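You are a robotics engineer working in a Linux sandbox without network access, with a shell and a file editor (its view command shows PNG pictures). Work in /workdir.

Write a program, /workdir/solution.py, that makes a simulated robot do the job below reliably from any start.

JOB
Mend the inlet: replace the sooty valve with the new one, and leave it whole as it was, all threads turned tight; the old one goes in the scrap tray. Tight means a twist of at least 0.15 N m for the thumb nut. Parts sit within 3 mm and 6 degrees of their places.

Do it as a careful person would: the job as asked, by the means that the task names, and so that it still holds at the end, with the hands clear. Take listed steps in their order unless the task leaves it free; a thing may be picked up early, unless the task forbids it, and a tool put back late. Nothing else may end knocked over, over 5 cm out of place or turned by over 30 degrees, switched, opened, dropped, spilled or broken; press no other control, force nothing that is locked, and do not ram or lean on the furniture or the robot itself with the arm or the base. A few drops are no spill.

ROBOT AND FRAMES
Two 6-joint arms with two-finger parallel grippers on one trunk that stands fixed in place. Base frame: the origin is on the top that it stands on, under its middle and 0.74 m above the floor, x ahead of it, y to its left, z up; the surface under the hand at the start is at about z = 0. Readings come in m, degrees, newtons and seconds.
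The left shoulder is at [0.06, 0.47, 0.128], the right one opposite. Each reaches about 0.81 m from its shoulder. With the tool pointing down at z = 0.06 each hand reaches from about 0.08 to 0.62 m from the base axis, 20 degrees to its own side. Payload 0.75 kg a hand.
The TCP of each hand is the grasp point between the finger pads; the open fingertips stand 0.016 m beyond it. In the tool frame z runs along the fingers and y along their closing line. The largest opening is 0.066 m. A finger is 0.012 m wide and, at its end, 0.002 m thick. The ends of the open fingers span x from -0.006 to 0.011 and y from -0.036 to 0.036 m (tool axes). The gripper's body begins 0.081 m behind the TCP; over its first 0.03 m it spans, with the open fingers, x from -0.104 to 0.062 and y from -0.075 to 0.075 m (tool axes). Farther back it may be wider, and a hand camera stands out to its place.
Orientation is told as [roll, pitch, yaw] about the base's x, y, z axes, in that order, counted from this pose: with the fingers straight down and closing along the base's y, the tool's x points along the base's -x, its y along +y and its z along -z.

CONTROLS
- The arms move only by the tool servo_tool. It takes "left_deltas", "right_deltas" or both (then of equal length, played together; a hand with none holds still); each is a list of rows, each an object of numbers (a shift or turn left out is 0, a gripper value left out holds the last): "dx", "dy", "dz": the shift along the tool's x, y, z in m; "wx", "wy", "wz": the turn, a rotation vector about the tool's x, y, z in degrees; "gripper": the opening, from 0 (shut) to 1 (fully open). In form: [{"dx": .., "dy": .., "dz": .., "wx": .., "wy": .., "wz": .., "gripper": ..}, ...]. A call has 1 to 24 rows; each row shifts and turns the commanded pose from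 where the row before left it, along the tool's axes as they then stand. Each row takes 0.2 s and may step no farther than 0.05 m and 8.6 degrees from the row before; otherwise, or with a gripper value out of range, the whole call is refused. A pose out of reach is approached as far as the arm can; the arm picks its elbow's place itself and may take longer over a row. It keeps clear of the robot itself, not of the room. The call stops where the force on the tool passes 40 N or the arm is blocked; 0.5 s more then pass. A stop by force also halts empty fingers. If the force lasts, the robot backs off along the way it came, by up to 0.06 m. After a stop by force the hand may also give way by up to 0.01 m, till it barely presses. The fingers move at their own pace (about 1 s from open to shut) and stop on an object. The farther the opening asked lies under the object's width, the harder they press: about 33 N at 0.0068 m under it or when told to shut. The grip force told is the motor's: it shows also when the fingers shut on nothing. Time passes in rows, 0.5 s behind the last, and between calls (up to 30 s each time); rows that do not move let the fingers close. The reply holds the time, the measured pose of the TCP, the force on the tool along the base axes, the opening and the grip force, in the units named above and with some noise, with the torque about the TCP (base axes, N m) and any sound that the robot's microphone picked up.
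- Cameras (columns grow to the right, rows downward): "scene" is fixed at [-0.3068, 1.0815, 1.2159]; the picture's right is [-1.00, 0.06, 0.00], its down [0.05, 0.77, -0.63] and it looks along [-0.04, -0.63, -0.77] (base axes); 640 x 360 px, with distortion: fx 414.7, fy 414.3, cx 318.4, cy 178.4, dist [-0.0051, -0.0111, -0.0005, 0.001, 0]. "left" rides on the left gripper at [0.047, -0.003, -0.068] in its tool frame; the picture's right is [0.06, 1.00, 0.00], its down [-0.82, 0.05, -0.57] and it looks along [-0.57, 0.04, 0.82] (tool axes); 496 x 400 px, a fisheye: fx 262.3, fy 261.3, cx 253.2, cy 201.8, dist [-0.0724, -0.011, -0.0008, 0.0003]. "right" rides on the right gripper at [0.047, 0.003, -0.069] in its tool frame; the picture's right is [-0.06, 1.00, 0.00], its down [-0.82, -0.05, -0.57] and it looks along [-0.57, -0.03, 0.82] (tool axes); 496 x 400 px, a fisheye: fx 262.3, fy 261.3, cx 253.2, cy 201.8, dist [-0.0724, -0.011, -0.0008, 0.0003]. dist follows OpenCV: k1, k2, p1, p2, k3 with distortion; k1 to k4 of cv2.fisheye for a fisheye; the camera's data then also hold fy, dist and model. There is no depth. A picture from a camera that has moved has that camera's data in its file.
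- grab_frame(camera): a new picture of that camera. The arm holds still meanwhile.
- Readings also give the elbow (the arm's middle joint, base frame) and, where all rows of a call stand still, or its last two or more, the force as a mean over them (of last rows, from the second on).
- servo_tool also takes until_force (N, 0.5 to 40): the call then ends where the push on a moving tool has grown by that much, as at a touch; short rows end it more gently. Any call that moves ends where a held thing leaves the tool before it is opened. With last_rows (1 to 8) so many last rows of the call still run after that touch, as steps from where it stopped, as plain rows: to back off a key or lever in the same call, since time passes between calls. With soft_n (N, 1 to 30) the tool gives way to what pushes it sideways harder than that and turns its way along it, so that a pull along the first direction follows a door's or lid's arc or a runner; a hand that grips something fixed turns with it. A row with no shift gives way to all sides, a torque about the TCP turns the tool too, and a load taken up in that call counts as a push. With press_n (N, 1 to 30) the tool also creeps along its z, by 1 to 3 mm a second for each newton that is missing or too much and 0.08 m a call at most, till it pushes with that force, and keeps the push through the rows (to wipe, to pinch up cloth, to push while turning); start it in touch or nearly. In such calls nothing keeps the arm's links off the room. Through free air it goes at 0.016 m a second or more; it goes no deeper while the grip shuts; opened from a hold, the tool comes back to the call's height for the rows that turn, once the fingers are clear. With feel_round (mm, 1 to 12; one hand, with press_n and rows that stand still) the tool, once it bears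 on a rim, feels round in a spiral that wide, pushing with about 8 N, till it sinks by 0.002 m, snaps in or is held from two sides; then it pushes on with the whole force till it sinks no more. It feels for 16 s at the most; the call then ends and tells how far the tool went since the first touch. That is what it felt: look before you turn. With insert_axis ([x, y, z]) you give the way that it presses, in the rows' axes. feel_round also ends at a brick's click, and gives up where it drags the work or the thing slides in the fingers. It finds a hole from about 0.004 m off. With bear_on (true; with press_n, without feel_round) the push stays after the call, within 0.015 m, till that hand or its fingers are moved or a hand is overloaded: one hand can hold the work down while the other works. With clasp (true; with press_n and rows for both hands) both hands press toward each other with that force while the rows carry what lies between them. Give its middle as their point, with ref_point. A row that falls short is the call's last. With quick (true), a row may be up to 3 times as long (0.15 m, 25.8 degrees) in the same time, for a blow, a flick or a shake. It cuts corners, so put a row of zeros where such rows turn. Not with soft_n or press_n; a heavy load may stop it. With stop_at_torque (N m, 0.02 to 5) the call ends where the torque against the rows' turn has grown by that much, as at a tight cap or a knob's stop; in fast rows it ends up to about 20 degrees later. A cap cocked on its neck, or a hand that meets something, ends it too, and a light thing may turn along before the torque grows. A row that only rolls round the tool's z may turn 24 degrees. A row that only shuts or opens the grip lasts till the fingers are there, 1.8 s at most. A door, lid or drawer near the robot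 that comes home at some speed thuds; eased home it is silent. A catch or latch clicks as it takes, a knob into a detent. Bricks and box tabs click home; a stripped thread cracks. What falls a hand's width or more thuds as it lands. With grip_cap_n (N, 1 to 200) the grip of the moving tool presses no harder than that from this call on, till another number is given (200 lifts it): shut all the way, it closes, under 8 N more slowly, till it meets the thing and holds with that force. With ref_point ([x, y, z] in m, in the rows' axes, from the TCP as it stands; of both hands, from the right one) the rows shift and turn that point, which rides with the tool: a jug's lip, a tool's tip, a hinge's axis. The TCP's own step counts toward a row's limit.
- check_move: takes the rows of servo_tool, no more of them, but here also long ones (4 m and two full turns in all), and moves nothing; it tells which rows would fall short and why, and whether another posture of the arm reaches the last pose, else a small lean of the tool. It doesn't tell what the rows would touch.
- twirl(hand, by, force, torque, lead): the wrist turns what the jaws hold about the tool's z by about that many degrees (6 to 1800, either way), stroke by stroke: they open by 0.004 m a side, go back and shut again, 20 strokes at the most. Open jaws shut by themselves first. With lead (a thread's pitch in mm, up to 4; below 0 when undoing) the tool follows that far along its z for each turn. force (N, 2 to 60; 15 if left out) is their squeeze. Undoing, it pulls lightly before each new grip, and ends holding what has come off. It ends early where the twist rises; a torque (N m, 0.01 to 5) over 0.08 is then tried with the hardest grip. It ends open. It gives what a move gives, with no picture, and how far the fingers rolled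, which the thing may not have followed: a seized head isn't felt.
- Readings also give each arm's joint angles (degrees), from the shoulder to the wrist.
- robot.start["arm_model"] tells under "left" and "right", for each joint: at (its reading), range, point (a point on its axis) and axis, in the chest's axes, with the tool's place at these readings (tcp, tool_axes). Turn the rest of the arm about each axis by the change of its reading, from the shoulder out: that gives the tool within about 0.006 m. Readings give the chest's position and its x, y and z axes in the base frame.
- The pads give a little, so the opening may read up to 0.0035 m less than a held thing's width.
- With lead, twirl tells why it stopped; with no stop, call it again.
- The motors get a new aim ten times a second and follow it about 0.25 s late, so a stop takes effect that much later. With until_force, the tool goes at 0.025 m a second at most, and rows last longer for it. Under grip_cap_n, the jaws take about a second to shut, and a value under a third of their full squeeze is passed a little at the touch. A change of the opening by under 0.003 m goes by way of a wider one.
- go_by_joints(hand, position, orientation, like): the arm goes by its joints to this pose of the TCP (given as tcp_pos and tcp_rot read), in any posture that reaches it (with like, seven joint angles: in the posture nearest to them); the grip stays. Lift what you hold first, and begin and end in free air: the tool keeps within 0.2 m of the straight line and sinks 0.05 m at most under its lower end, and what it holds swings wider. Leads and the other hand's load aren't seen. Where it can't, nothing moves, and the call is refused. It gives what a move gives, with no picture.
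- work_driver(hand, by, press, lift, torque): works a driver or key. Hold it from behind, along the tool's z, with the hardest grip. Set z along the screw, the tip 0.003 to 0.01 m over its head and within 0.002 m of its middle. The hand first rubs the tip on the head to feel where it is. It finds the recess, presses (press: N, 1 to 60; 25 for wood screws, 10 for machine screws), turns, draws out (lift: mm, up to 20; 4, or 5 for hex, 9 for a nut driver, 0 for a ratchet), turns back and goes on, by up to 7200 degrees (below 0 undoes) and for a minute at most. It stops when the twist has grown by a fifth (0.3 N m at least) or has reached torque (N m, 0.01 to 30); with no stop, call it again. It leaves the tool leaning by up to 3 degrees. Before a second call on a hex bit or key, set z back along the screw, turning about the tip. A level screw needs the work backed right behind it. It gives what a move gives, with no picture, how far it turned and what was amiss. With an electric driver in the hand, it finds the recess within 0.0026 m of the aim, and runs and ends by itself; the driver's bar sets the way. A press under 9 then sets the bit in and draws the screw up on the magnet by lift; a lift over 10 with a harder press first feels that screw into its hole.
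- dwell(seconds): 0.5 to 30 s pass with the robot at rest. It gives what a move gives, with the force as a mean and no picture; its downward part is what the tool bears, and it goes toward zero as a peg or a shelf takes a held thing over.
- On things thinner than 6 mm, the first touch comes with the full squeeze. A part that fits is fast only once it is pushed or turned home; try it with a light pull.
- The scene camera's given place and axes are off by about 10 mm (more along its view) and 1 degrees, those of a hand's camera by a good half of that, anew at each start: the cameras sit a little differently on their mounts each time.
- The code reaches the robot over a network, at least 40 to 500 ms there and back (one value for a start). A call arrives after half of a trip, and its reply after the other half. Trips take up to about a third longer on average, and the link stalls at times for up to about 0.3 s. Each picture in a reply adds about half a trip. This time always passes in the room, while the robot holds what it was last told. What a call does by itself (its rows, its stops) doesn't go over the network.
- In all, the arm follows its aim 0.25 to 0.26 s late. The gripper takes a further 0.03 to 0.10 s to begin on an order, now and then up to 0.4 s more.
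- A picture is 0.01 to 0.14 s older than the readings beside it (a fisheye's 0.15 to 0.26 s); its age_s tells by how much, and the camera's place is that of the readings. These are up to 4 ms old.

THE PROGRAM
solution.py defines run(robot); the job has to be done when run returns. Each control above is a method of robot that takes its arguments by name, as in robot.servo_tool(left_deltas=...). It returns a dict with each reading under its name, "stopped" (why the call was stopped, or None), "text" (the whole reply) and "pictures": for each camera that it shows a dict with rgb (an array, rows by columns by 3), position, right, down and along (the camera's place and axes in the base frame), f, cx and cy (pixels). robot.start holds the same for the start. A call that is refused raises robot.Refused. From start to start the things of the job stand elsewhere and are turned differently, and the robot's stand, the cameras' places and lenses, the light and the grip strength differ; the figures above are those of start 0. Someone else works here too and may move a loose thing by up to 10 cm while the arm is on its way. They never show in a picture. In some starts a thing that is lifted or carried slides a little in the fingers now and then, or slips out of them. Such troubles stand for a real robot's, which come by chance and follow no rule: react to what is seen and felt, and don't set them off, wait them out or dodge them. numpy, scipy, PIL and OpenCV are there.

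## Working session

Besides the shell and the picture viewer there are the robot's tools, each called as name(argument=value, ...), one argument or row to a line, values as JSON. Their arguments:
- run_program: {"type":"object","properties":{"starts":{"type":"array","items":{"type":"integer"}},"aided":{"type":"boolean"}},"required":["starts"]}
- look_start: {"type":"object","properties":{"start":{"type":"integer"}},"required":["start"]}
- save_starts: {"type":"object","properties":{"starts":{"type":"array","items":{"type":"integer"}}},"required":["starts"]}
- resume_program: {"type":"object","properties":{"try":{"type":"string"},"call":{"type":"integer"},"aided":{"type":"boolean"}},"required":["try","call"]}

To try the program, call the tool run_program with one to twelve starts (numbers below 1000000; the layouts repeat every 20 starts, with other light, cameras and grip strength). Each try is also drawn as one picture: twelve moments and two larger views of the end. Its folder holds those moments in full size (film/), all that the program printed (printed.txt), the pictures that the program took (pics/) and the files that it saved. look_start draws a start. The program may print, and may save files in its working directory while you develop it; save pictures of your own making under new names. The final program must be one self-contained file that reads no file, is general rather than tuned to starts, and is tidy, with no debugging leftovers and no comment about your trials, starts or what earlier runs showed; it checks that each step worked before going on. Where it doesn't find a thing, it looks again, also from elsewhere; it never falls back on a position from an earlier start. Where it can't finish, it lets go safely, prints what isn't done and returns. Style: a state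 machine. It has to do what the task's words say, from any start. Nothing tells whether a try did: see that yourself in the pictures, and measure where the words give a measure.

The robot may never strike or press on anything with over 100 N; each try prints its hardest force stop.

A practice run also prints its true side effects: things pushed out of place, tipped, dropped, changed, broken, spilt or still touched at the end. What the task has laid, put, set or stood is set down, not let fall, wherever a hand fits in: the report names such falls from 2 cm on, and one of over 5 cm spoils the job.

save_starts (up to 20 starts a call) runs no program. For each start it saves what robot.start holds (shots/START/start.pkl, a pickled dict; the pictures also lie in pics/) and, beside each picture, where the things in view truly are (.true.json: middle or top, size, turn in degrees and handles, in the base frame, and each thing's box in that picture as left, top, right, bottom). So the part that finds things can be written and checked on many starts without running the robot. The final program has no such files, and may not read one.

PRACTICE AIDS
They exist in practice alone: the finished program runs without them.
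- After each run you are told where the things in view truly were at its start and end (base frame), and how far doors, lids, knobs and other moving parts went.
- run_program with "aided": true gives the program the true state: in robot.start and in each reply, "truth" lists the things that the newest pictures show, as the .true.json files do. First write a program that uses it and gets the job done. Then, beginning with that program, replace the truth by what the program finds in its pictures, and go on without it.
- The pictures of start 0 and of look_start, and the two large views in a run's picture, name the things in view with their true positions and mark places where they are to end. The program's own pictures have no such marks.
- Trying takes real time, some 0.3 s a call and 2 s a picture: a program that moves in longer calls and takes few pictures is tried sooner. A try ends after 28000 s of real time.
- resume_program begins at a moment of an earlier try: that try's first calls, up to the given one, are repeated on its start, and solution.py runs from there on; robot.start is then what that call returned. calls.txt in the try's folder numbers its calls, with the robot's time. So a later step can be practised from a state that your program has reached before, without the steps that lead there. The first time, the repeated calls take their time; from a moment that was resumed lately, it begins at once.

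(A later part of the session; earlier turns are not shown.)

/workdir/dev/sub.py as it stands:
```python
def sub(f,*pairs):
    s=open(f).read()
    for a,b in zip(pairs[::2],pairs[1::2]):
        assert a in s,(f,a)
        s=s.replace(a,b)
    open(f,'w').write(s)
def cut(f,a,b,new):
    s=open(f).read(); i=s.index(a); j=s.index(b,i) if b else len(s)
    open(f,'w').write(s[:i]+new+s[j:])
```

```bash
cd /workdir
cat > dev/sum.sh <<'E'
for d in /workdir/runs/$1*; do echo "#### $(basename $d)"; grep -E "${2:-==|TROUBLE}" $d/notes.txt | cut -c1-${3:-130} | sed 's/== //' | tr '\n' '|'; echo; done
E
wc -l src/*; sh dev/sum.sh 012
```

```text
  114 src/10_geometry.py
  115 src/20_shapes.py
  160 src/30_parts.py
  197 src/40_vision.py
   43 src/45_search.py
  267 src/50_arm.py
  223 src/60_bench.py
   96 src/65_plans.py
  175 src/70_hands.py
  117 src/75_nuts.py
  183 src/80_job.py
 1690 total
#### 012_start1
0 find_bench|0 survey|14 unscrew|85 unscrew|143 lift_manifold|166 scrap_old|190 fit_valve|239 fit_manifold|251 TROUBLE the right arm finds no clear way|251 recover|255 TROUBLE the right arm finds no clear way|255 recover|259 TROUBLE the right arm finds no clear way|259 recover|263 TROUBLE the right arm finds no clear way|263 recover|267 TROUBLE the right arm finds no clear way|267 recover|271 TROUBLE the right arm finds no clear way|271 recover|275 TROUBLE the right arm finds no clear way|275 give_up|
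#### 012_start2
0 find_bench|0 survey|14 search|28 unscrew|77 TROUBLE the right arm was stopped: stopped in row 13 (right hand): the held thing left the tool; the commanded pose is now the |77 recover|82 survey|91 search|103 TROUBLE the right arm was stopped: stopped in row 16 (right hand): the arm was blocked (upper arm on something outside); the c|103 recover|107 survey|116 search|128 TROUBLE the right arm was stopped: stopped in row 15 (right hand): the arm was blocked (upper arm on something outside); the c|128 recover|132 survey|141 search|153 TROUBLE the right arm was stopped: stopped in row 16 (right hand): the arm was blocked (upper arm on something outside); the c|153 recover|157 survey|166 search|178 TROUBLE the right arm was stopped: stopped in row 16 (right hand): the arm was blocked (upper arm on something outside); the c|178 recover|182 survey|191 search|203 TROUBLE the right arm was stopped: stopped in row 16 (right hand): the arm was blocked (upper arm on something outside); the c|203 recover|207 survey|216 search|228 TROUBLE the right arm was stopped: stopped in row 16 (right hand): the arm was blocked (upper arm on something outside); the c|228 give_up|
#### 012_start3
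0 find_bench|0 survey|14 unscrew|64 TROUBLE the thumb nut has slipped|64 recover|70 TROUBLE the thumb nut has slipped|70 recover|76 TROUBLE the thumb nut has slipped|76 recover|82 TROUBLE the thumb nut has slipped|82 recover|88 TROUBLE the thumb nut has slipped|88 recover|94 TROUBLE the thumb nut has slipped|94 recover|100 TROUBLE the thumb nut has slipped|100 give_up|
```

```bash
cd /workdir && grep -E "^(5[5-9]|6[0-9]|70) " runs/012_start3/notes.txt | cut -c1-140; echo; grep -E "^(1[3-9]|2[0-9]|7[0-9]|9[0-9]|10[0-3]) " runs/012_start2/notes.txt | grep -v "fit thumb" | cut -c1-140;  python3 dev/show.py 012_start3 61-64 -c 3 -s 1.1 -m 1 -o tmp/a.png; python3 dev/show.py 012_start2 13 74-76 92-100 -c 3 -s 1.1 -m 1 -o tmp/b.png
```

```text
57 grip 0.0203 [-0.1 -0.3 -0.4] 0.0
59 pull [-0.1 0.4 4.] 0.0203 0.0
61 look l 162/181 corr [-0.1 0. 0.2 0. 0. 0.] slid [0.3 -0.2 -0.1] at [0 39 172]
61 fit thumb nut 52/68 moved [0.1 -0.3 -1.7 -0.9 -0.3 0.1] tilt 1
61 hold 0.0203 [-0.2 0.1 0.6 0.3 0.8 -0.1]
64 look l 39/41 corr [-0.5 -0.6 -1.4 0. 0. -0.2] slid [0. 0. -0.2] at [-166 -82 52]
64 fit thumb nut 4/67 moved [-0.9 1.3 -0.4 2.4 1.6 0.1] tilt 3
64 fit thumb nut 4/67 moved [-0.4 0.6 0.2 2. 1.3 0.] tilt 10
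64 fit thumb nut 11/69 moved [0.8 0.1 0.3 -0.9 -1.9 -0.3] tilt 10
64 fit thumb nut 1/64 moved [0.1 -0.1 0.1 0.1 0. 0.] tilt 25
64 fit thumb nut 7/75 moved [-0.2 -0.1 -1.1 -1.1 -0.4 0.] tilt 23
64 hold 0.0203 [-0.2 0.1 0.6 0.3 0.8 -0.1]
64 TROUBLE the thumb nut has slipped
64 == recover
68 look l 50/52 corr [0.9 0.4 -0.9 0.1 0. -0.1] slid [-0.1 0. -0.1] at [-165 -79 73]
68 fit thumb nut 7/66 moved [-0.9 1.4 -0.2 2.1 1.5 0.1] tilt 3
68 fit thumb nut 6/67 moved [-1.6 1.8 2.4 3.7 2.7 0.1] tilt 7
68 fit thumb nut 15/68 moved [1. -0.1 -0.3 -2.2 -2.4 -0.2] tilt 10
68 fit thumb nut 5/64 moved [0.5 -1. 3.2 -1.3 -0.8 0.1] tilt 26
68 fit thumb nut 7/72 moved [0.5 -0.4 -1.3 -1.9 -1.3 -0.1] tilt 23
70 look l 42/44 corr [0.1 -0.2 -0.1 0. 0. 0.] slid [0. 0. 0.] at [-163 -81 55]
70 fit thumb nut 4/67 moved [-1. 1.8 0.5 2.3 1.2 0.] tilt 2
70 fit thumb nut 5/66 moved [-1.5 1.8 -0.3 4.4 3.1 -0.1] tilt 7
70 fit thumb nut 12/68 moved [1.2 -0.3 -1.3 -1.1 -2. -0.3] tilt 10
70 fit thumb nut 1/64 moved [0. 0. 0. 0. 0. 0.] tilt 25
70 fit thumb nut 9/75 moved [-0.2 0.4 -0.6 -1. -0.6 0.] tilt 24
70 hold 0.0203 [-0.2 0.1 0.6 0.3 0.8 -0.1]
70 TROUBLE the thumb nut has slipped
70 == recover

14 look l 157/185 corr [3.6 2. 1.7 0.1 0.1 0.] slid [0. 0. 0.] at [-37 173 234]
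14 fit new valve 14/20 moved [-1.5 -0.1 0.2 1.4 0.4 5.2] tilt 80
14 fit new valve 12/18 moved [1.3 0.4 -0.2 -0.5 -0.3 -8.2] tilt 80
14 fit new valve 13/22 moved [2.3 5.4 -0.9 1.1 -3.5 -8.7] tilt 106
14 fit new valve 5/10 moved [-1. 2.8 -6.7 3.6 -1.6 -1.3] tilt 142
14 fit new valve 1/2 moved [-0.9 0.3 -1.3 1.4 0.1 -1.] tilt 37
14 fit new valve 6/15 moved [0.1 3.2 -6.9 3.2 2.5 1.2] tilt 142
14 fit new valve 3/6 moved [-0.2 1.1 -2.1 -2.1 3. 1.7] tilt 4
14 fit new valve 0/0 moved [0. 0. 0. 0. 0. 0.] tilt 145
14 fit new valve 3/11 moved [0. 1. -1.9 5. 0.6 0.3] tilt 41
14 found new valve False [0. 0. 0. 0. 0. 0.]
14 == search
17 look r 202/231 corr [1.2 0.2 1.6 0.3 0. -0.2] slid [0. 0. 0.] at [1 3 227]
17 fit new valve 9/43 moved [-0.2 2.2 1.7 8.6 4.6 1.] tilt 101
17 fit new valve 7/44 moved [-1.1 -0.4 -0.4 9.4 4.9 -0.2] tilt 101
17 fit new valve 10/14 moved [0.1 3.4 0.9 8.2 0.7 1.3] tilt 85
17 fit new valve 3/10 moved [-0.5 -1.5 1.3 -2. 8. 3.7] tilt 56
17 fit new valve 5/11 moved [1.5 -0.1 6.8 9.3 0.6 -2.5] tilt 57
17 fit new valve 9/44 moved [-2.1 -5.3 0.5 -2. -8.5 2.] tilt 33
19 look r 213/236 corr [-0.5 -0.2 -0.2 -0.1 0. 0.1] slid [0. 0. 0.] at [19 0 230]
19 fit new valve 6/44 moved [-0.4 0. 2.1 8.8 4.4 1.1] tilt 101
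19 fit new valve 8/45 moved [1. 6.4 2.5 8.6 4.4 0.9] tilt 102
19 fit new valve 12/16 moved [-1.6 0.1 1.1 11.4 3.3 1.7] tilt 89
19 fit new valve 9/45 moved [-1. 0.7 1.4 -4.8 -12.7 2.2] tilt 38
19 fit new valve 5/13 moved [-0.3 0. 0.2 1.3 5.8 0.6] tilt 57
19 fit new valve 10/15 moved [-0.8 2.2 0.5 6.7 4.9 0.6] tilt 88
19 fit new valve 4/9 moved [-0.9 -0.7 0.5 2.2 -4.1 -1.2] tilt 114
19 fit new valve 8/10 moved [-0.7 1.2 -2.1 -0.9 -0.2 1.3] tilt 110
19 fit new valve 10/17 moved [-0.2 0.2 -0.4 -0.5 7.3 -0.8] tilt 58
22 look l 152/163 corr [0.4 -0.5 0. 0.2 0.1 0.] slid [0. 0. 0.] at [21 191 227]
25 look r 149/164 corr [-0.6 0.7 -0.6 -0.3 0.1 0.] slid [0. 0. 0.] at [19 -191 223]
25 fit new valve 4/8 moved [-2.4 -1.7 -0.8 1.4 -0.8 3.] tilt 36
25 fit new valve 4/17 moved [-1.1 -2.6 0.5 5. 3.2 -2.2] tilt 42
25 fit new valve 0/0 moved [0. 0. 0. 0. 0. 0.] tilt 36
25 fit new valve 6/20 moved [-1.2 -4. 1.3 -0.2 -3. 4.8] tilt 34
25 fit new valve 12/40 moved [1.4 -3.6 -0.3 -2.8 -6.9 -4.1] tilt 7
25 fit new valve 4/7 moved [0. -4.2 -4.6 -0.9 -2.4 -0.8] tilt 177
25 fit new valve 5/8 moved [-1.9 1.2 -1.9 0.7 -4.1 -0.1] tilt 176
25 fit new valve 13/40 moved [-0.5 5.3 4.8 9.7 -8. -6.3] tilt 13
25 fit new valve 0/0 moved [0. 0. 0. 0. 0. 0.] tilt 145
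25 fit new valve 5/9 moved [-0.5 -2.7 -3.2 0.5 -5.3 3.9] tilt 175
28 look l 35/36 corr [-1. 1.1 -1.5 0.3 0.1 0.] slid [0. 0. 0.] at [-169 192 223]
28 fit new valve 43/73 moved [0.3 -0.2 0.4 1.6 -0.2 5.5] tilt 81
28 fit new valve 36/73 moved [-0.2 -0.2 1.2 3. -3. 5.6] tilt 47
28 fit new valve 32/37 moved [0.1 1.5 -1.2 -2.6 10.9 5.4] tilt 134
28 fit new valve 31/31 moved [0.3 -0.8 -0.5 4.4 -9.6 5.2] tilt 100
28 fit new valve 37/73 moved [-0.9 0.7 1.6 4.1 -2.2 -9.1] tilt 47
28 fit new valve 32/37 moved [-0.3 1.1 -0.2 -2.5 11.4 -8.7] tilt 134
28 == unscrew
28 plan thumb nut right g3 [0. 38. 117.] to [-165. -160. 0.] cpu 1.2
71 pull [-0.3 -0.7 3.7] 0.0204 0.03
73 look r 113/147 corr [-0.2 -0.4 -0.6 -0.1 0.2 0.1] slid [-0.6 -0.4 0.1] at [-1 37 176]
73 hold 0.0204 [0.4 -0.1 2. 0.2 0.2 0.3]
77 TROUBLE the right arm was stopped: stopped in row 13 (right hand): the held thing left the tool; the commanded pose is now the measured o
77 == recover
91 look l 193/225 corr [-0.2 0.5 -0.3 0.2 0. 0.1] slid [0. 0. 0.] at [-1 59 197]
91 == search
94 look r 128/149 corr [0.4 -1.1 0.9 -0.1 0. -0.2] slid [0. 0.1 0.] at [-35 -210 227]
96 look r 157/174 corr [-0.9 1.1 -0.1 -0.1 0. -0.1] slid [-0.1 0. -0.1] at [19 -189 229]
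98 look r 17/17 corr [-0.4 -0.3 -0.6 -0.1 0. 0.] slid [0. 0. 0.] at [-169 -190 231]
100 look r 15/20 corr [0. 0. 0. 0. 0. 0.] slid [0. 0. 0.] at [19 -379 229]
102 look r 184/199 corr [1.6 0.2 1.2 0.3 -0.1 0.] slid [0. 0. 0.] at [22 0 223]
103 TROUBLE the right arm was stopped: stopped in row 16 (right hand): the arm was blocked (upper arm on something outside); the commanded p
103 == recover
```

View /workdir/tmp/a.png

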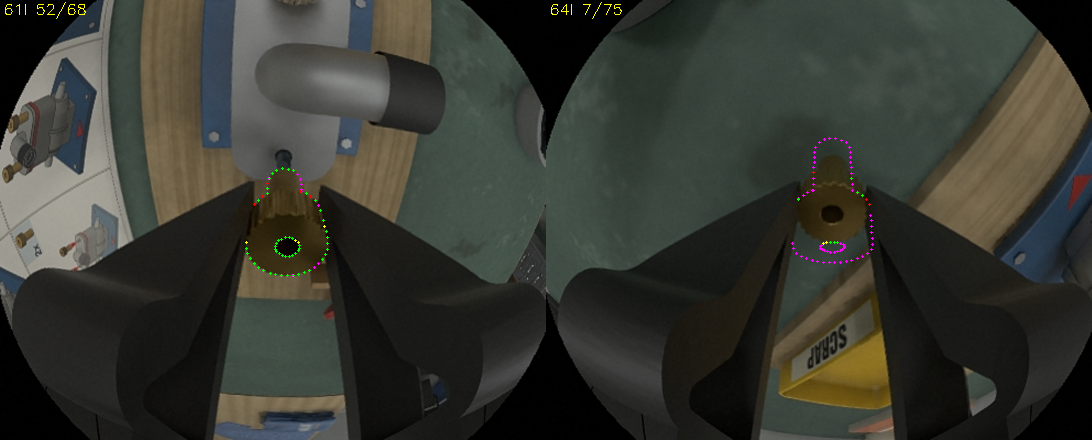

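View /workdir/tmp/b.png

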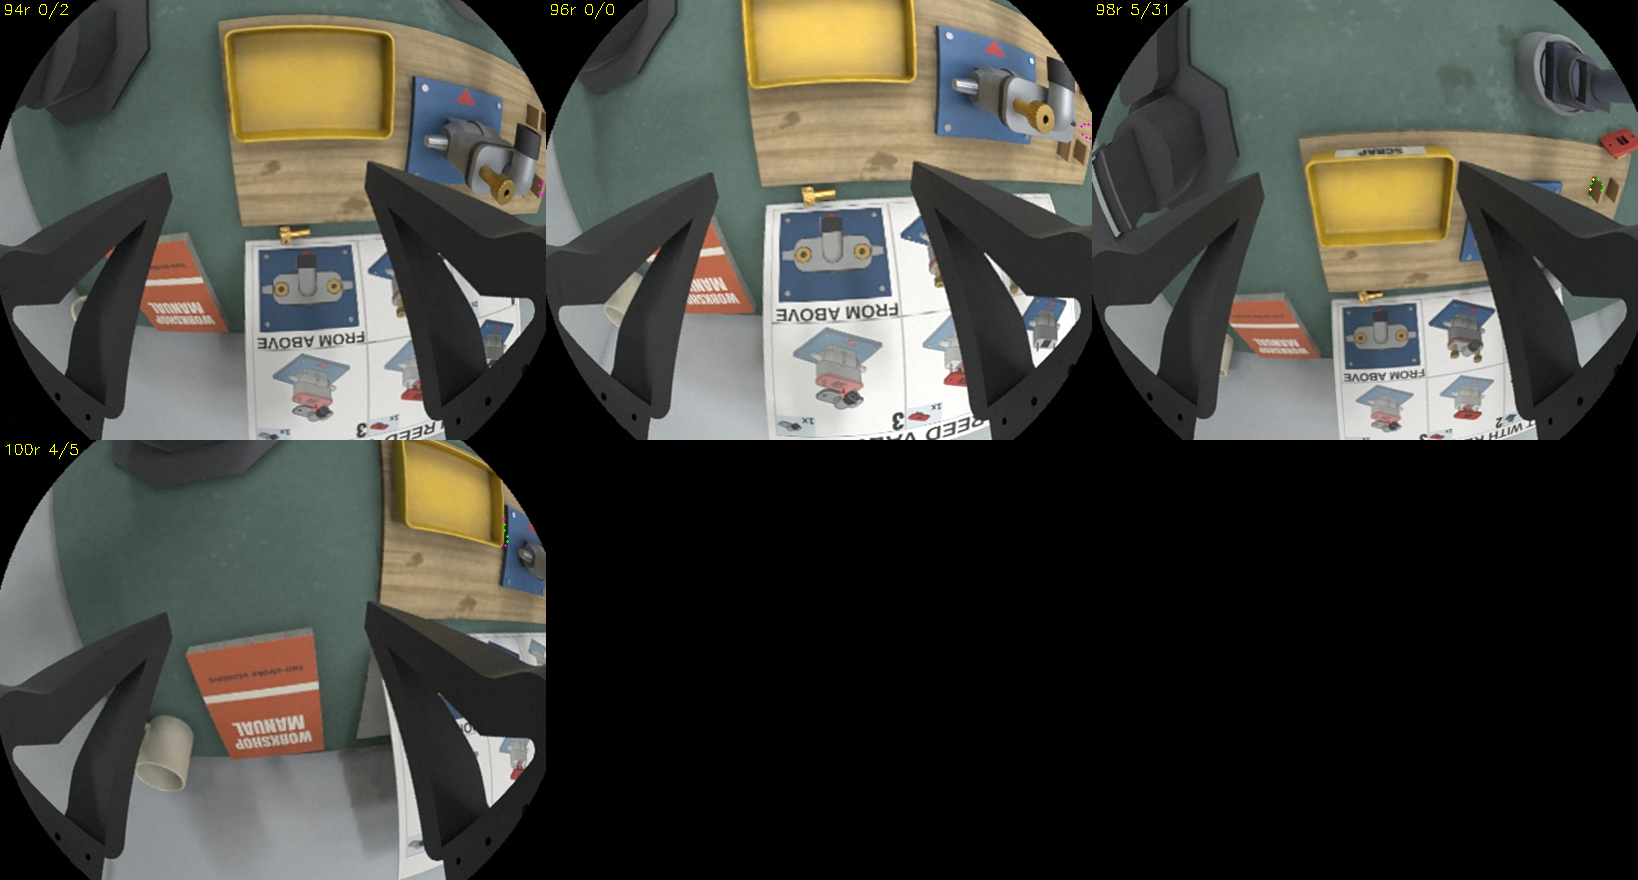

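```bash
cd /workdir && ls && wc -l src/*.py
```

```text
build.py
dev
pics
runs
shots
solution.py
src
start0
tmp
  114 src/10_geometry.py
  115 src/20_shapes.py
  160 src/30_parts.py
  197 src/40_vision.py
   43 src/45_search.py
  267 src/50_arm.py
  223 src/60_bench.py
   96 src/65_plans.py
  175 src/70_hands.py
  117 src/75_nuts.py
  183 src/80_job.py
 1690 total
```

```bash
cd /workdir && cat src/10_geometry.py src/20_shapes.py src/30_parts.py
```

```text
import itertools

import cv2
import numpy as np
from scipy.linalg import block_diag
from scipy.spatial import ConvexHull
from scipy.spatial.transform import Rotation

X, Y, Z = np.eye(3)
DOWN = np.diag([-1.0, 1.0, -1.0])


# ------------------------------------------------------------------ rigid motions

def pose(R=np.eye(3), p=(0, 0, 0)):
    T = np.eye(4)
    T[:3, :3], T[:3, 3] = R, p
    return T


def shift(*p):
    return pose(p=np.ravel(p))


def turn(axis, degrees):
    return pose(Rotation.from_rotvec(np.radians(degrees) * np.asarray(axis)).as_matrix())


def inverse(T):
    return pose(T[:3, :3].T, -T[:3, :3].T @ T[:3, 3])


def apply(T, points):
    return np.asarray(points) @ T[:3, :3].T + T[:3, 3]


def unit(v):
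    return v / (np.linalg.norm(v, axis=-1, keepdims=True) + 1e-12)


def rotvec(R):
    return Rotation.from_matrix(R).as_rotvec()


def nudge(x):
    """The pose that six numbers (shift, rotation vector) stand for."""
    return pose(Rotation.from_rotvec(x[3:]).as_matrix(), x[:3])


def six(T):
    return np.r_[T[:3, 3], rotvec(T[:3, :3])]


def gap(A, B):
    """Shift and rotation vector that lead from B to A, along the outer axes."""
    return np.r_[A[:3, 3] - B[:3, 3], rotvec(A[:3, :3] @ B[:3, :3].T)]


def moved(T, x):
    return pose(Rotation.from_rotvec(x[3:]).as_matrix() @ T[:3, :3], T[:3, 3] + x[:3])


def distance(A, B):
    """Metres and degrees between two poses."""
    x = gap(A, B)
    return np.linalg.norm(x[:3]), np.degrees(np.linalg.norm(x[3:]))


def angle(a, b):
    return np.degrees(np.arccos(np.clip(unit(a) @ unit(b), -1, 1)))


def aligning(a, b):
    """The least rotation that lays direction a along b."""
    axis = np.cross(a, b)
    return turn(unit(axis if np.linalg.norm(axis) > 1e-6 else np.cross(a, (0.6, 0.8, 0.1))), angle(a, b))


def adjoint(T):
    """Carries six numbers given in the frame T into the frame that T is given in."""
    A = np.zeros((6, 6))
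    A[:3, :3] = A[3:, 3:] = T[:3, :3]
    A[:3, 3:] = np.cross(T[:3, 3], T[:3, :3].T).T
    return A


def spread(metres, degrees):
    """A covariance of a pose from standard deviations."""
    return np.diag(np.r_[np.ones(3) * metres, np.radians(np.ones(3) * degrees)] ** 2)


def around(point, covariance):
    """A covariance of a pose that is meant about a point of the model."""
    A = adjoint(shift(point))
    return A @ covariance @ A.T


def raised(T, height):
    return shift(0, 0, height) @ T


def downward(p, yaw=0.0):
    """A tool pose at p with the fingers straight down."""
    return shift(p) @ turn(Z, yaw) @ pose(DOWN)


def between(A, B, step, degrees):
    """Poses on the straight way from A to B, without A."""
    metres, turned = distance(A, B)
    n = max(1, int(np.ceil(max(metres / step, turned / degrees))))
    x = gap(B, A)
    return [moved(A, x * i / n) for i in range(1, n + 1)]


# ------------------------------------------------------------------ shapes

class Lump:
    """A convex piece of one colour; a piece without colour only hides and blocks."""

    def __init__(self, corners, colour=None):
        corners = np.asarray(corners, float)
        hull = ConvexHull(corners)
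        self.corners, self.colour = corners[hull.vertices], colour
        self.planes = np.unique(hull.equations.round(6), axis=0)
        self.middle = self.corners.mean(0)
        self.radius = np.linalg.norm(self.corners - self.middle, axis=1).max()

    def outline(self, eye, step):
        """Points of the silhouette seen from eye, with tangents and outward normals."""
        look = unit(self.middle - eye)
        a = unit(np.cross(look, np.eye(3)[np.argmin(abs(look))]))
        rays = self.corners - eye
        flat = rays @ np.c_[a, np.cross(look, a)] / np.maximum(rays @ look, 1e-3)[:, None]
        ring = cv2.convexHull((flat * 1000).astype(np.float32), returnPoints=False).ravel()
        loop = self.corners[np.r_[ring, ring[0]]]
        run = np.r_[0, np.cumsum(np.linalg.norm(np.diff(flat[np.r_[ring, ring[0]]], axis=0), axis=1))]
        at = np.arange(step / 2, run[-1], step)
        k = np.searchsorted(run, at) - 1
        side = loop[k + 1] - loop[k]
        points = loop[k] + side * ((at - run[k]) / (run[k + 1] - run[k]))[:, None]
        out = unit(np.cross(side, points - eye))
        return points, unit(side), out * np.sign(((points - self.middle) * out).sum(1))[:, None]

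    def hides(self, eye, points, margin):
        """Which points lie behind this piece, grown by margin."""
        rays = points - eye
        room = margin - self.planes[:, 3] - self.planes[:, :3] @ eye
        rate = rays @ self.planes[:, :3].T
        with np.errstate(divide="ignore", invalid="ignore"):
            at = room / rate
        enter = np.where(rate < 0, at, 0).max(1)
        leave = np.where(rate >= 0, at, 1e9).min(1)
        return (enter < leave) & (enter < 1 - 2.5 * max(margin, 0.0003) / np.linalg.norm(rays, axis=1))

    def clearance(self, points):
        return (points @ self.planes[:, :3].T + self.planes[:, 3]).max(1)


class Mark:
    """A closed line on a level face, with the colours inside and outside it."""

    def __init__(self, corners, z, inside, outside, facing=1, step=0.0015):
        loop = np.c_[np.vstack([corners, corners[:1]]), np.full(len(corners) + 1, z)]
        run = np.r_[0, np.cumsum(np.linalg.norm(np.diff(loop, axis=0), axis=1))]
        at = np.arange(step / 2, run[-1], step)
        k = np.searchsorted(run, at) - 1
        self.tangents = unit(loop[k + 1] - loop[k])
        self.points = loop[k] + self.tangents * (at - run[k])[:, None]
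        self.out = np.cross(self.tangents, Z)
        self.z, self.facing, self.inside, self.outside = z, facing, inside, outside


class Shape:
    def __init__(self, lumps, marks=()):
        self.lumps, self.marks = list(lumps), list(marks)
        self.corners = np.vstack([lump.corners for lump in self.lumps])

    def hides(self, eye, points, margin):
        return np.any([lump.hides(eye, points, margin) for lump in self.lumps], axis=0)

    def clearance(self, points, far=0.05):
        """The least distance of the points from the shape, or far if it is more."""
        least = far
        for lump in self.lumps:
            near = points[((points - lump.middle) ** 2).sum(1) < (lump.radius + far) ** 2]
            if len(near):
                least = min(least, lump.clearance(near).min())
        return least

    def skin(self, step):
        """Points spread over the surface."""
        points = []
        for lump in self.lumps:
            for a, b, c in lump.corners[ConvexHull(lump.corners).simplices]:
                n = int(np.ceil(max(np.linalg.norm([b - a, c - a, c - b], axis=1)) / step))
                points += [a + (b - a) * i / n + (c - a) * j / n for i in range(n + 1) for j in range(n + 1 - i)]
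        points = np.array(points)
        return points[np.unique(np.round(points / step), axis=0, return_index=True)[1]]

    def edges(self, eye, step):
        """The lines that eye can see: points, tangents, outward normals, colour inside, colour outside."""
        lines = [(*lump.outline(eye, step), lump.colour, None, lump) for lump in self.lumps if lump.colour]
        lines += [(m.points, m.tangents, m.out, m.inside, m.outside, None) for m in self.marks
                  if (unit(eye - m.points[0])[2] * m.facing) > 0.3]
        for points, tangents, out, inside, outside, own in lines:
            seen = ~self.hides(eye, points, -0.0002)
            for lump in self.lumps:
                if own and lump is not own and lump.colour == inside:
                    seen &= ~lump.hides(eye, eye + 3 * (points + 0.0008 * out - eye), 0)
            yield points[seen], tangents[seen], out[seen], inside, outside


def ring(r, x=0.0, y=0.0, n=24):
    a = np.arange(n) * 2 * np.pi / n
    return np.c_[x + r * np.cos(a), y + r * np.sin(a)]


def rounded(hx, hy, r):
    a = np.linspace(0, np.pi / 2, 7)
    return np.vstack([np.c_[sx * (hx - r) + r * np.cos(a + k * np.pi / 2), sy * (hy - r) + r * np.sin(a + k * np.pi / 2)]
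                      for k, (sx, sy) in enumerate([(1, 1), (-1, 1), (-1, -1), (1, -1)])])


def prism(outline, low, high, colour=None, at=np.eye(4)):
    return Lump(apply(at, [(x, y, z) for z in (low, high) for x, y in outline]), colour)


def block(xs, ys, zs, colour=None):
    return Lump(list(itertools.product(xs, ys, zs)), colour)
# ------------------------------------------------------------------ the parts
# The bench frame has its origin on the table under the housing as it first stands, y along the studs
# and x against the red arrow. A part's frame has its origin in the face that it is seated on.

STUD_Y = 0.038
BOARD, PLATE, TRAY = (0.12, 0.26), (0.062, 0.07), (0.055, 0.075)
BOARD_TOP, PLATE_TOP, PORT_TOP, STUD_TOP, TRAY_FLOOR = 0.012, 0.021, 0.104, 0.127, 0.004
VALVE_THICK, MANIFOLD_THICK = 0.007, 0.006
FLANGE = rounded(0.023, 0.050, 0.014)
NUT_HEIGHT, NUT_HEAD, THREAD = 0.036, 0.012, 0.0065
PIPE_HEIGHT, PIPE_RADIUS, PIPE_BEND = 0.024, 0.013, 0.018
ALONG_Y, ALONG_X = turn(X, -90), turn(Y, 90)

HOUSING = Shape(
    [prism(rounded(*PLATE, 0.002), BOARD_TOP, PLATE_TOP, "blue"),
     prism(rounded(0.019, 0.048, 0.012), 0.05, PORT_TOP),
     block((-0.024, 0.024), (-0.03, 0.03), (PLATE_TOP, 0.05)),
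     prism(ring(0.031, n=12), -0.042, 0.042, at=shift(0, 0, 0.053) @ ALONG_Y),
     prism(ring(0.008, n=8), -0.07, 0.07, at=shift(0, 0, 0.053) @ ALONG_Y)]
    + [prism(ring(0.003, 0, y, 8), PORT_TOP, STUD_TOP) for y in (-STUD_Y, STUD_Y)],
    [Mark(np.array([(-0.060, 0), (-0.042, -0.016), (-0.042, 0.016)]), PLATE_TOP, "red", "blue", step=0.004)])


def stud_holes(z, colour):
    return [Mark(ring(0.0035, 0, y), z, None, colour) for y in (-STUD_Y, STUD_Y)]


def valve_shape(colour, marks=()):
    cage = [(s * w, y, z) for s in (-1, 1) for y in (-0.014, 0.014) for w, z in ((0.012, 0), (0.002, -0.026))]
    return Shape([prism(FLANGE, 0, VALVE_THICK, colour), Lump(cage)], marks)


def tray_shape():
    rim = rounded(*TRAY, 0.008)
    walls = [rim[side * rim[:, k] > TRAY[k] - 0.0035] for k in (0, 1) for side in (-1, 1)]
    return Shape([prism(rim, 0, TRAY_FLOOR, "yellow")] + [prism(wall, 0, 0.03, "yellow") for wall in walls])


NEW_VALVE, SOOTY_VALVE, SCRAP_TRAY = valve_shape("red", stud_holes(VALVE_THICK, "red")), valve_shape("dark"), tray_shape()
MANIFOLD = Shape(
    [prism(FLANGE, 0, MANIFOLD_THICK, "grey"),
     Lump(np.vstack([apply(shift(-PIPE_BEND, 0, MANIFOLD_THICK) @ turn(Y, -a), np.c_[ring(PIPE_RADIUS, PIPE_BEND, n=20), np.zeros(20)])
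                     for a in range(0, 91, 15)]), "grey"),
     prism(ring(PIPE_RADIUS), -0.030, -PIPE_BEND, "grey", shift(0, 0, PIPE_HEIGHT) @ ALONG_X),
     prism(ring(0.0145), -0.052, -0.030, "dark", shift(0, 0, PIPE_HEIGHT) @ ALONG_X)],
    stud_holes(MANIFOLD_THICK, "grey"))
NUT = Shape([prism(ring(0.0108), NUT_HEIGHT - NUT_HEAD, NUT_HEIGHT, "brass"),
             prism(ring(0.006), 0, NUT_HEIGHT - NUT_HEAD, "brass")],
            [Mark(ring(0.0032), NUT_HEIGHT, None, "brass", step=0.001)])

VALVE_SEAT = shift(0, 0, PORT_TOP)
MANIFOLD_SEAT = raised(VALVE_SEAT, VALVE_THICK)
NUT_SEATS = [shift(0, y, MANIFOLD_THICK) @ MANIFOLD_SEAT for y in (STUD_Y, -STUD_Y)]

GROUND = Shape([block((-0.6, 0.6), (-0.8, 0.8), (-0.1, 0)), prism(rounded(*BOARD, 0.002), 0, BOARD_TOP)])
POSTS = Shape([block((x - 0.015, x + 0.015), (y - 0.004, y + 0.004), (0, 0.042)) for x in (-0.055, 0.055) for y in (0.149, 0.201)])
LEAFLET = Shape([Lump([(x, y, z) for y in (-0.32, 0.32) for x, z in ((0.132, 0), (0.265, 0.27), (0.4, 0.27), (0.4, 0))])])
MAST = Shape([prism(ring(0.048, n=10), 0, 0.08), prism(ring(0.035, n=10), 0, 0.8)])

# The finger on the tool's +y side, with y counted from half the opening.
FINGER_LINES = [((0.00905, -0.00063, 0.01425), (0.0007, -0.00075, 0.01399), (0, -1, 1), 6),
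                ((-0.0011, -0.00049, 0.01297), (-0.02366, 0.00581, -0.04888), (-1, -1, 0), 20),
                ((0.00936, 0.00164, 0.01302), (0.0183, 0.02157, -0.03223), (1, 1, 0.5), 20)]
FINGER = Shape([Lump([(x, y, 0.015) for x in (0.0003, 0.0092) for y in (-0.0006, 0.0012)]
                     + [(x, y, -0.05) for x in (-0.0245, 0.022) for y in (0.006, 0.029)]),
                prism(ring(0.014, n=10), 0.007, 0.03, at=shift(0.017, 0, -0.053) @ ALONG_Y),
                block((-0.03, 0.022), (0.007, 0.035), (-0.081, -0.05))])
# Hand and wrist behind the fingers, with a margin.
HAND = Shape([block((-0.109, 0.067), (-0.08, 0.08), (-0.14, -0.076)),
              block((0.025, 0.07), (-0.025, 0.025), (-0.08, -0.058)),
              prism(ring(0.06, n=8), -0.25, -0.14)])
HAND_SKIN, FINGER_SKIN = HAND.skin(0.014), np.vstack([FINGER.skin(0.006), FINGER.lumps[0].corners])


def finger_poses(width):
    return [pose(np.diag([1.0, side, 1.0]), (0, side * width / 2, 0)) for side in (1, -1)]


def hand_shapes(tool, width):
    return [(HAND, tool)] + [(FINGER, tool @ F) for F in finger_poses(width)]


class Grasp:
    """A way to hold a part: the point of the pads given by pad lies on contact.

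    With a fitting grasp the part can be put on its seat. The hand may come at it askew by
    one of the angles in skews, since the closing fingers square the part.
    """

    def __init__(self, contact, approach, closing, pad, width, opening, cost=0.0, fitting=False, skews=(0,)):
        R = np.array([np.cross(closing, approach), closing, approach]).T
        self.contact, self.T = np.asarray(contact), pose(R, np.asarray(contact) - R @ pad)
        self.width, self.opening, self.cost, self.fitting = width, opening, cost, fitting
        self.skews = [(abs(skew) / 25, shift(contact) @ turn(Y, skew) @ shift(-self.contact)) for skew in skews]


def turned(direction, axis, degrees):
    return turn(axis, degrees)[:3, :3] @ direction


def flange_grasps(thick, leans):
    """Grasps across the width of a flange near its ends, and pinches of its corners."""
    grasps = []
    for end, side in itertools.product((1, -1), repeat=2):
        grasps += [Grasp((0, 0.028 * end, thick / 2), turned(-Z, X, -lean * end), side * X, (0.004, 0, 0.008), 0.046, 0.06, 1.5)
                   for lean in leans]
        grasps += [Grasp((0.014 * edge, 0.031 * end, thick / 2), turned(-edge * X, Z, lean * end * edge), side * Z,
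                         (0.004, 0, 0.008), thick, 0.034, 1.0 + abs(lean - 20) / 50, skews=(0, -20, 20, -38, 38))
                   for edge in (1, -1) for lean in (-20, 0, 20, 40, 60)]
    return grasps


VALVE_GRASPS = flange_grasps(VALVE_THICK, (45, 90, 135, 160, 180)) + [
    Grasp((0, y, VALVE_THICK / 2), turned(-Z, X, lean), side * X, (0.004, 0, 0.008), 0.046, 0.06, abs(lean) / 20 + abs(y) * 60, True)
    for y in (0, -0.012, 0.012) for lean in (0, -12, 12, -22, 22, -32, 32) for side in (1, -1)]
MANIFOLD_GRASPS = flange_grasps(MANIFOLD_THICK, (90, 135, 180)) + [
    Grasp((-0.012, 0, PIPE_HEIGHT - 0.002), turned(-Z, Y, lean), side * Y, (0.003, 0, 0.004), 0.026, 0.042, abs(lean) / 10, True)
    for lean in (0, -15, 15) for side in (1, -1)]
NUT_GRASPS = [Grasp((0, 0, 0.03), -Z, turned(Y, Z, yaw), (0, 0, 0.001), 0.022, 0.033, 0, True) for yaw in range(0, 360, 30)] + [
    Grasp((0, 0, 0.008), turned(turned(Z, Y, lean), Z, yaw), turned(side * Y, Z, yaw), (0.004, 0, 0.0105), 0.012, 0.026, 1.5)
    for yaw in range(0, 360, 30) for lean in (10, 50, 75) for side in (1, -1)]


class Table:
    pose = np.eye(4)


class Part:
    """A loose part, carried by the table, the housing or an arm.

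    lying lists the directions of the part that may point down when it lies about.
    """

    def __init__(self, name, shape, colour, grasps, symmetry, lying, doubt=spread(0.004, 5)):
        self.name, self.shape, self.colour, self.grasps = name, shape, colour, grasps
        self.lying = [aligning(np.asarray(down, float), -Z) for down in lying]
        self.twins = [turn(Z, 360 * k / symmetry) for k in range(symmetry)]
        self.skin = shape.skin(0.006)
        self.doubt = around(self.skin.mean(0), doubt)
        self.carrier, self.offset, self.grasp, self.lost = Table, np.eye(4), None, True

    @property
    def place(self):
        return self.carrier.pose @ self.offset

    @property
    def middle(self):
        return apply(self.place, self.skin.mean(0))

    def put(self, carrier, place):
        self.carrier, self.offset, self.lost = carrier, inverse(carrier.pose) @ place, False

    def nearest_twin(self, place, like):
        return min((place @ twin for twin in self.twins), key=lambda T: distance(T, like)[1])

    def resting(self, R, p, height):
        """The pose turned by R in which the part rests at p on ground of that height."""
        corners = apply(R, self.shape.corners)
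        middle = (corners.min(0) + corners.max(0)) / 2
        return shift(*(np.asarray(p)[:2] - middle[:2]), height - corners[:, 2].min()) @ R
```

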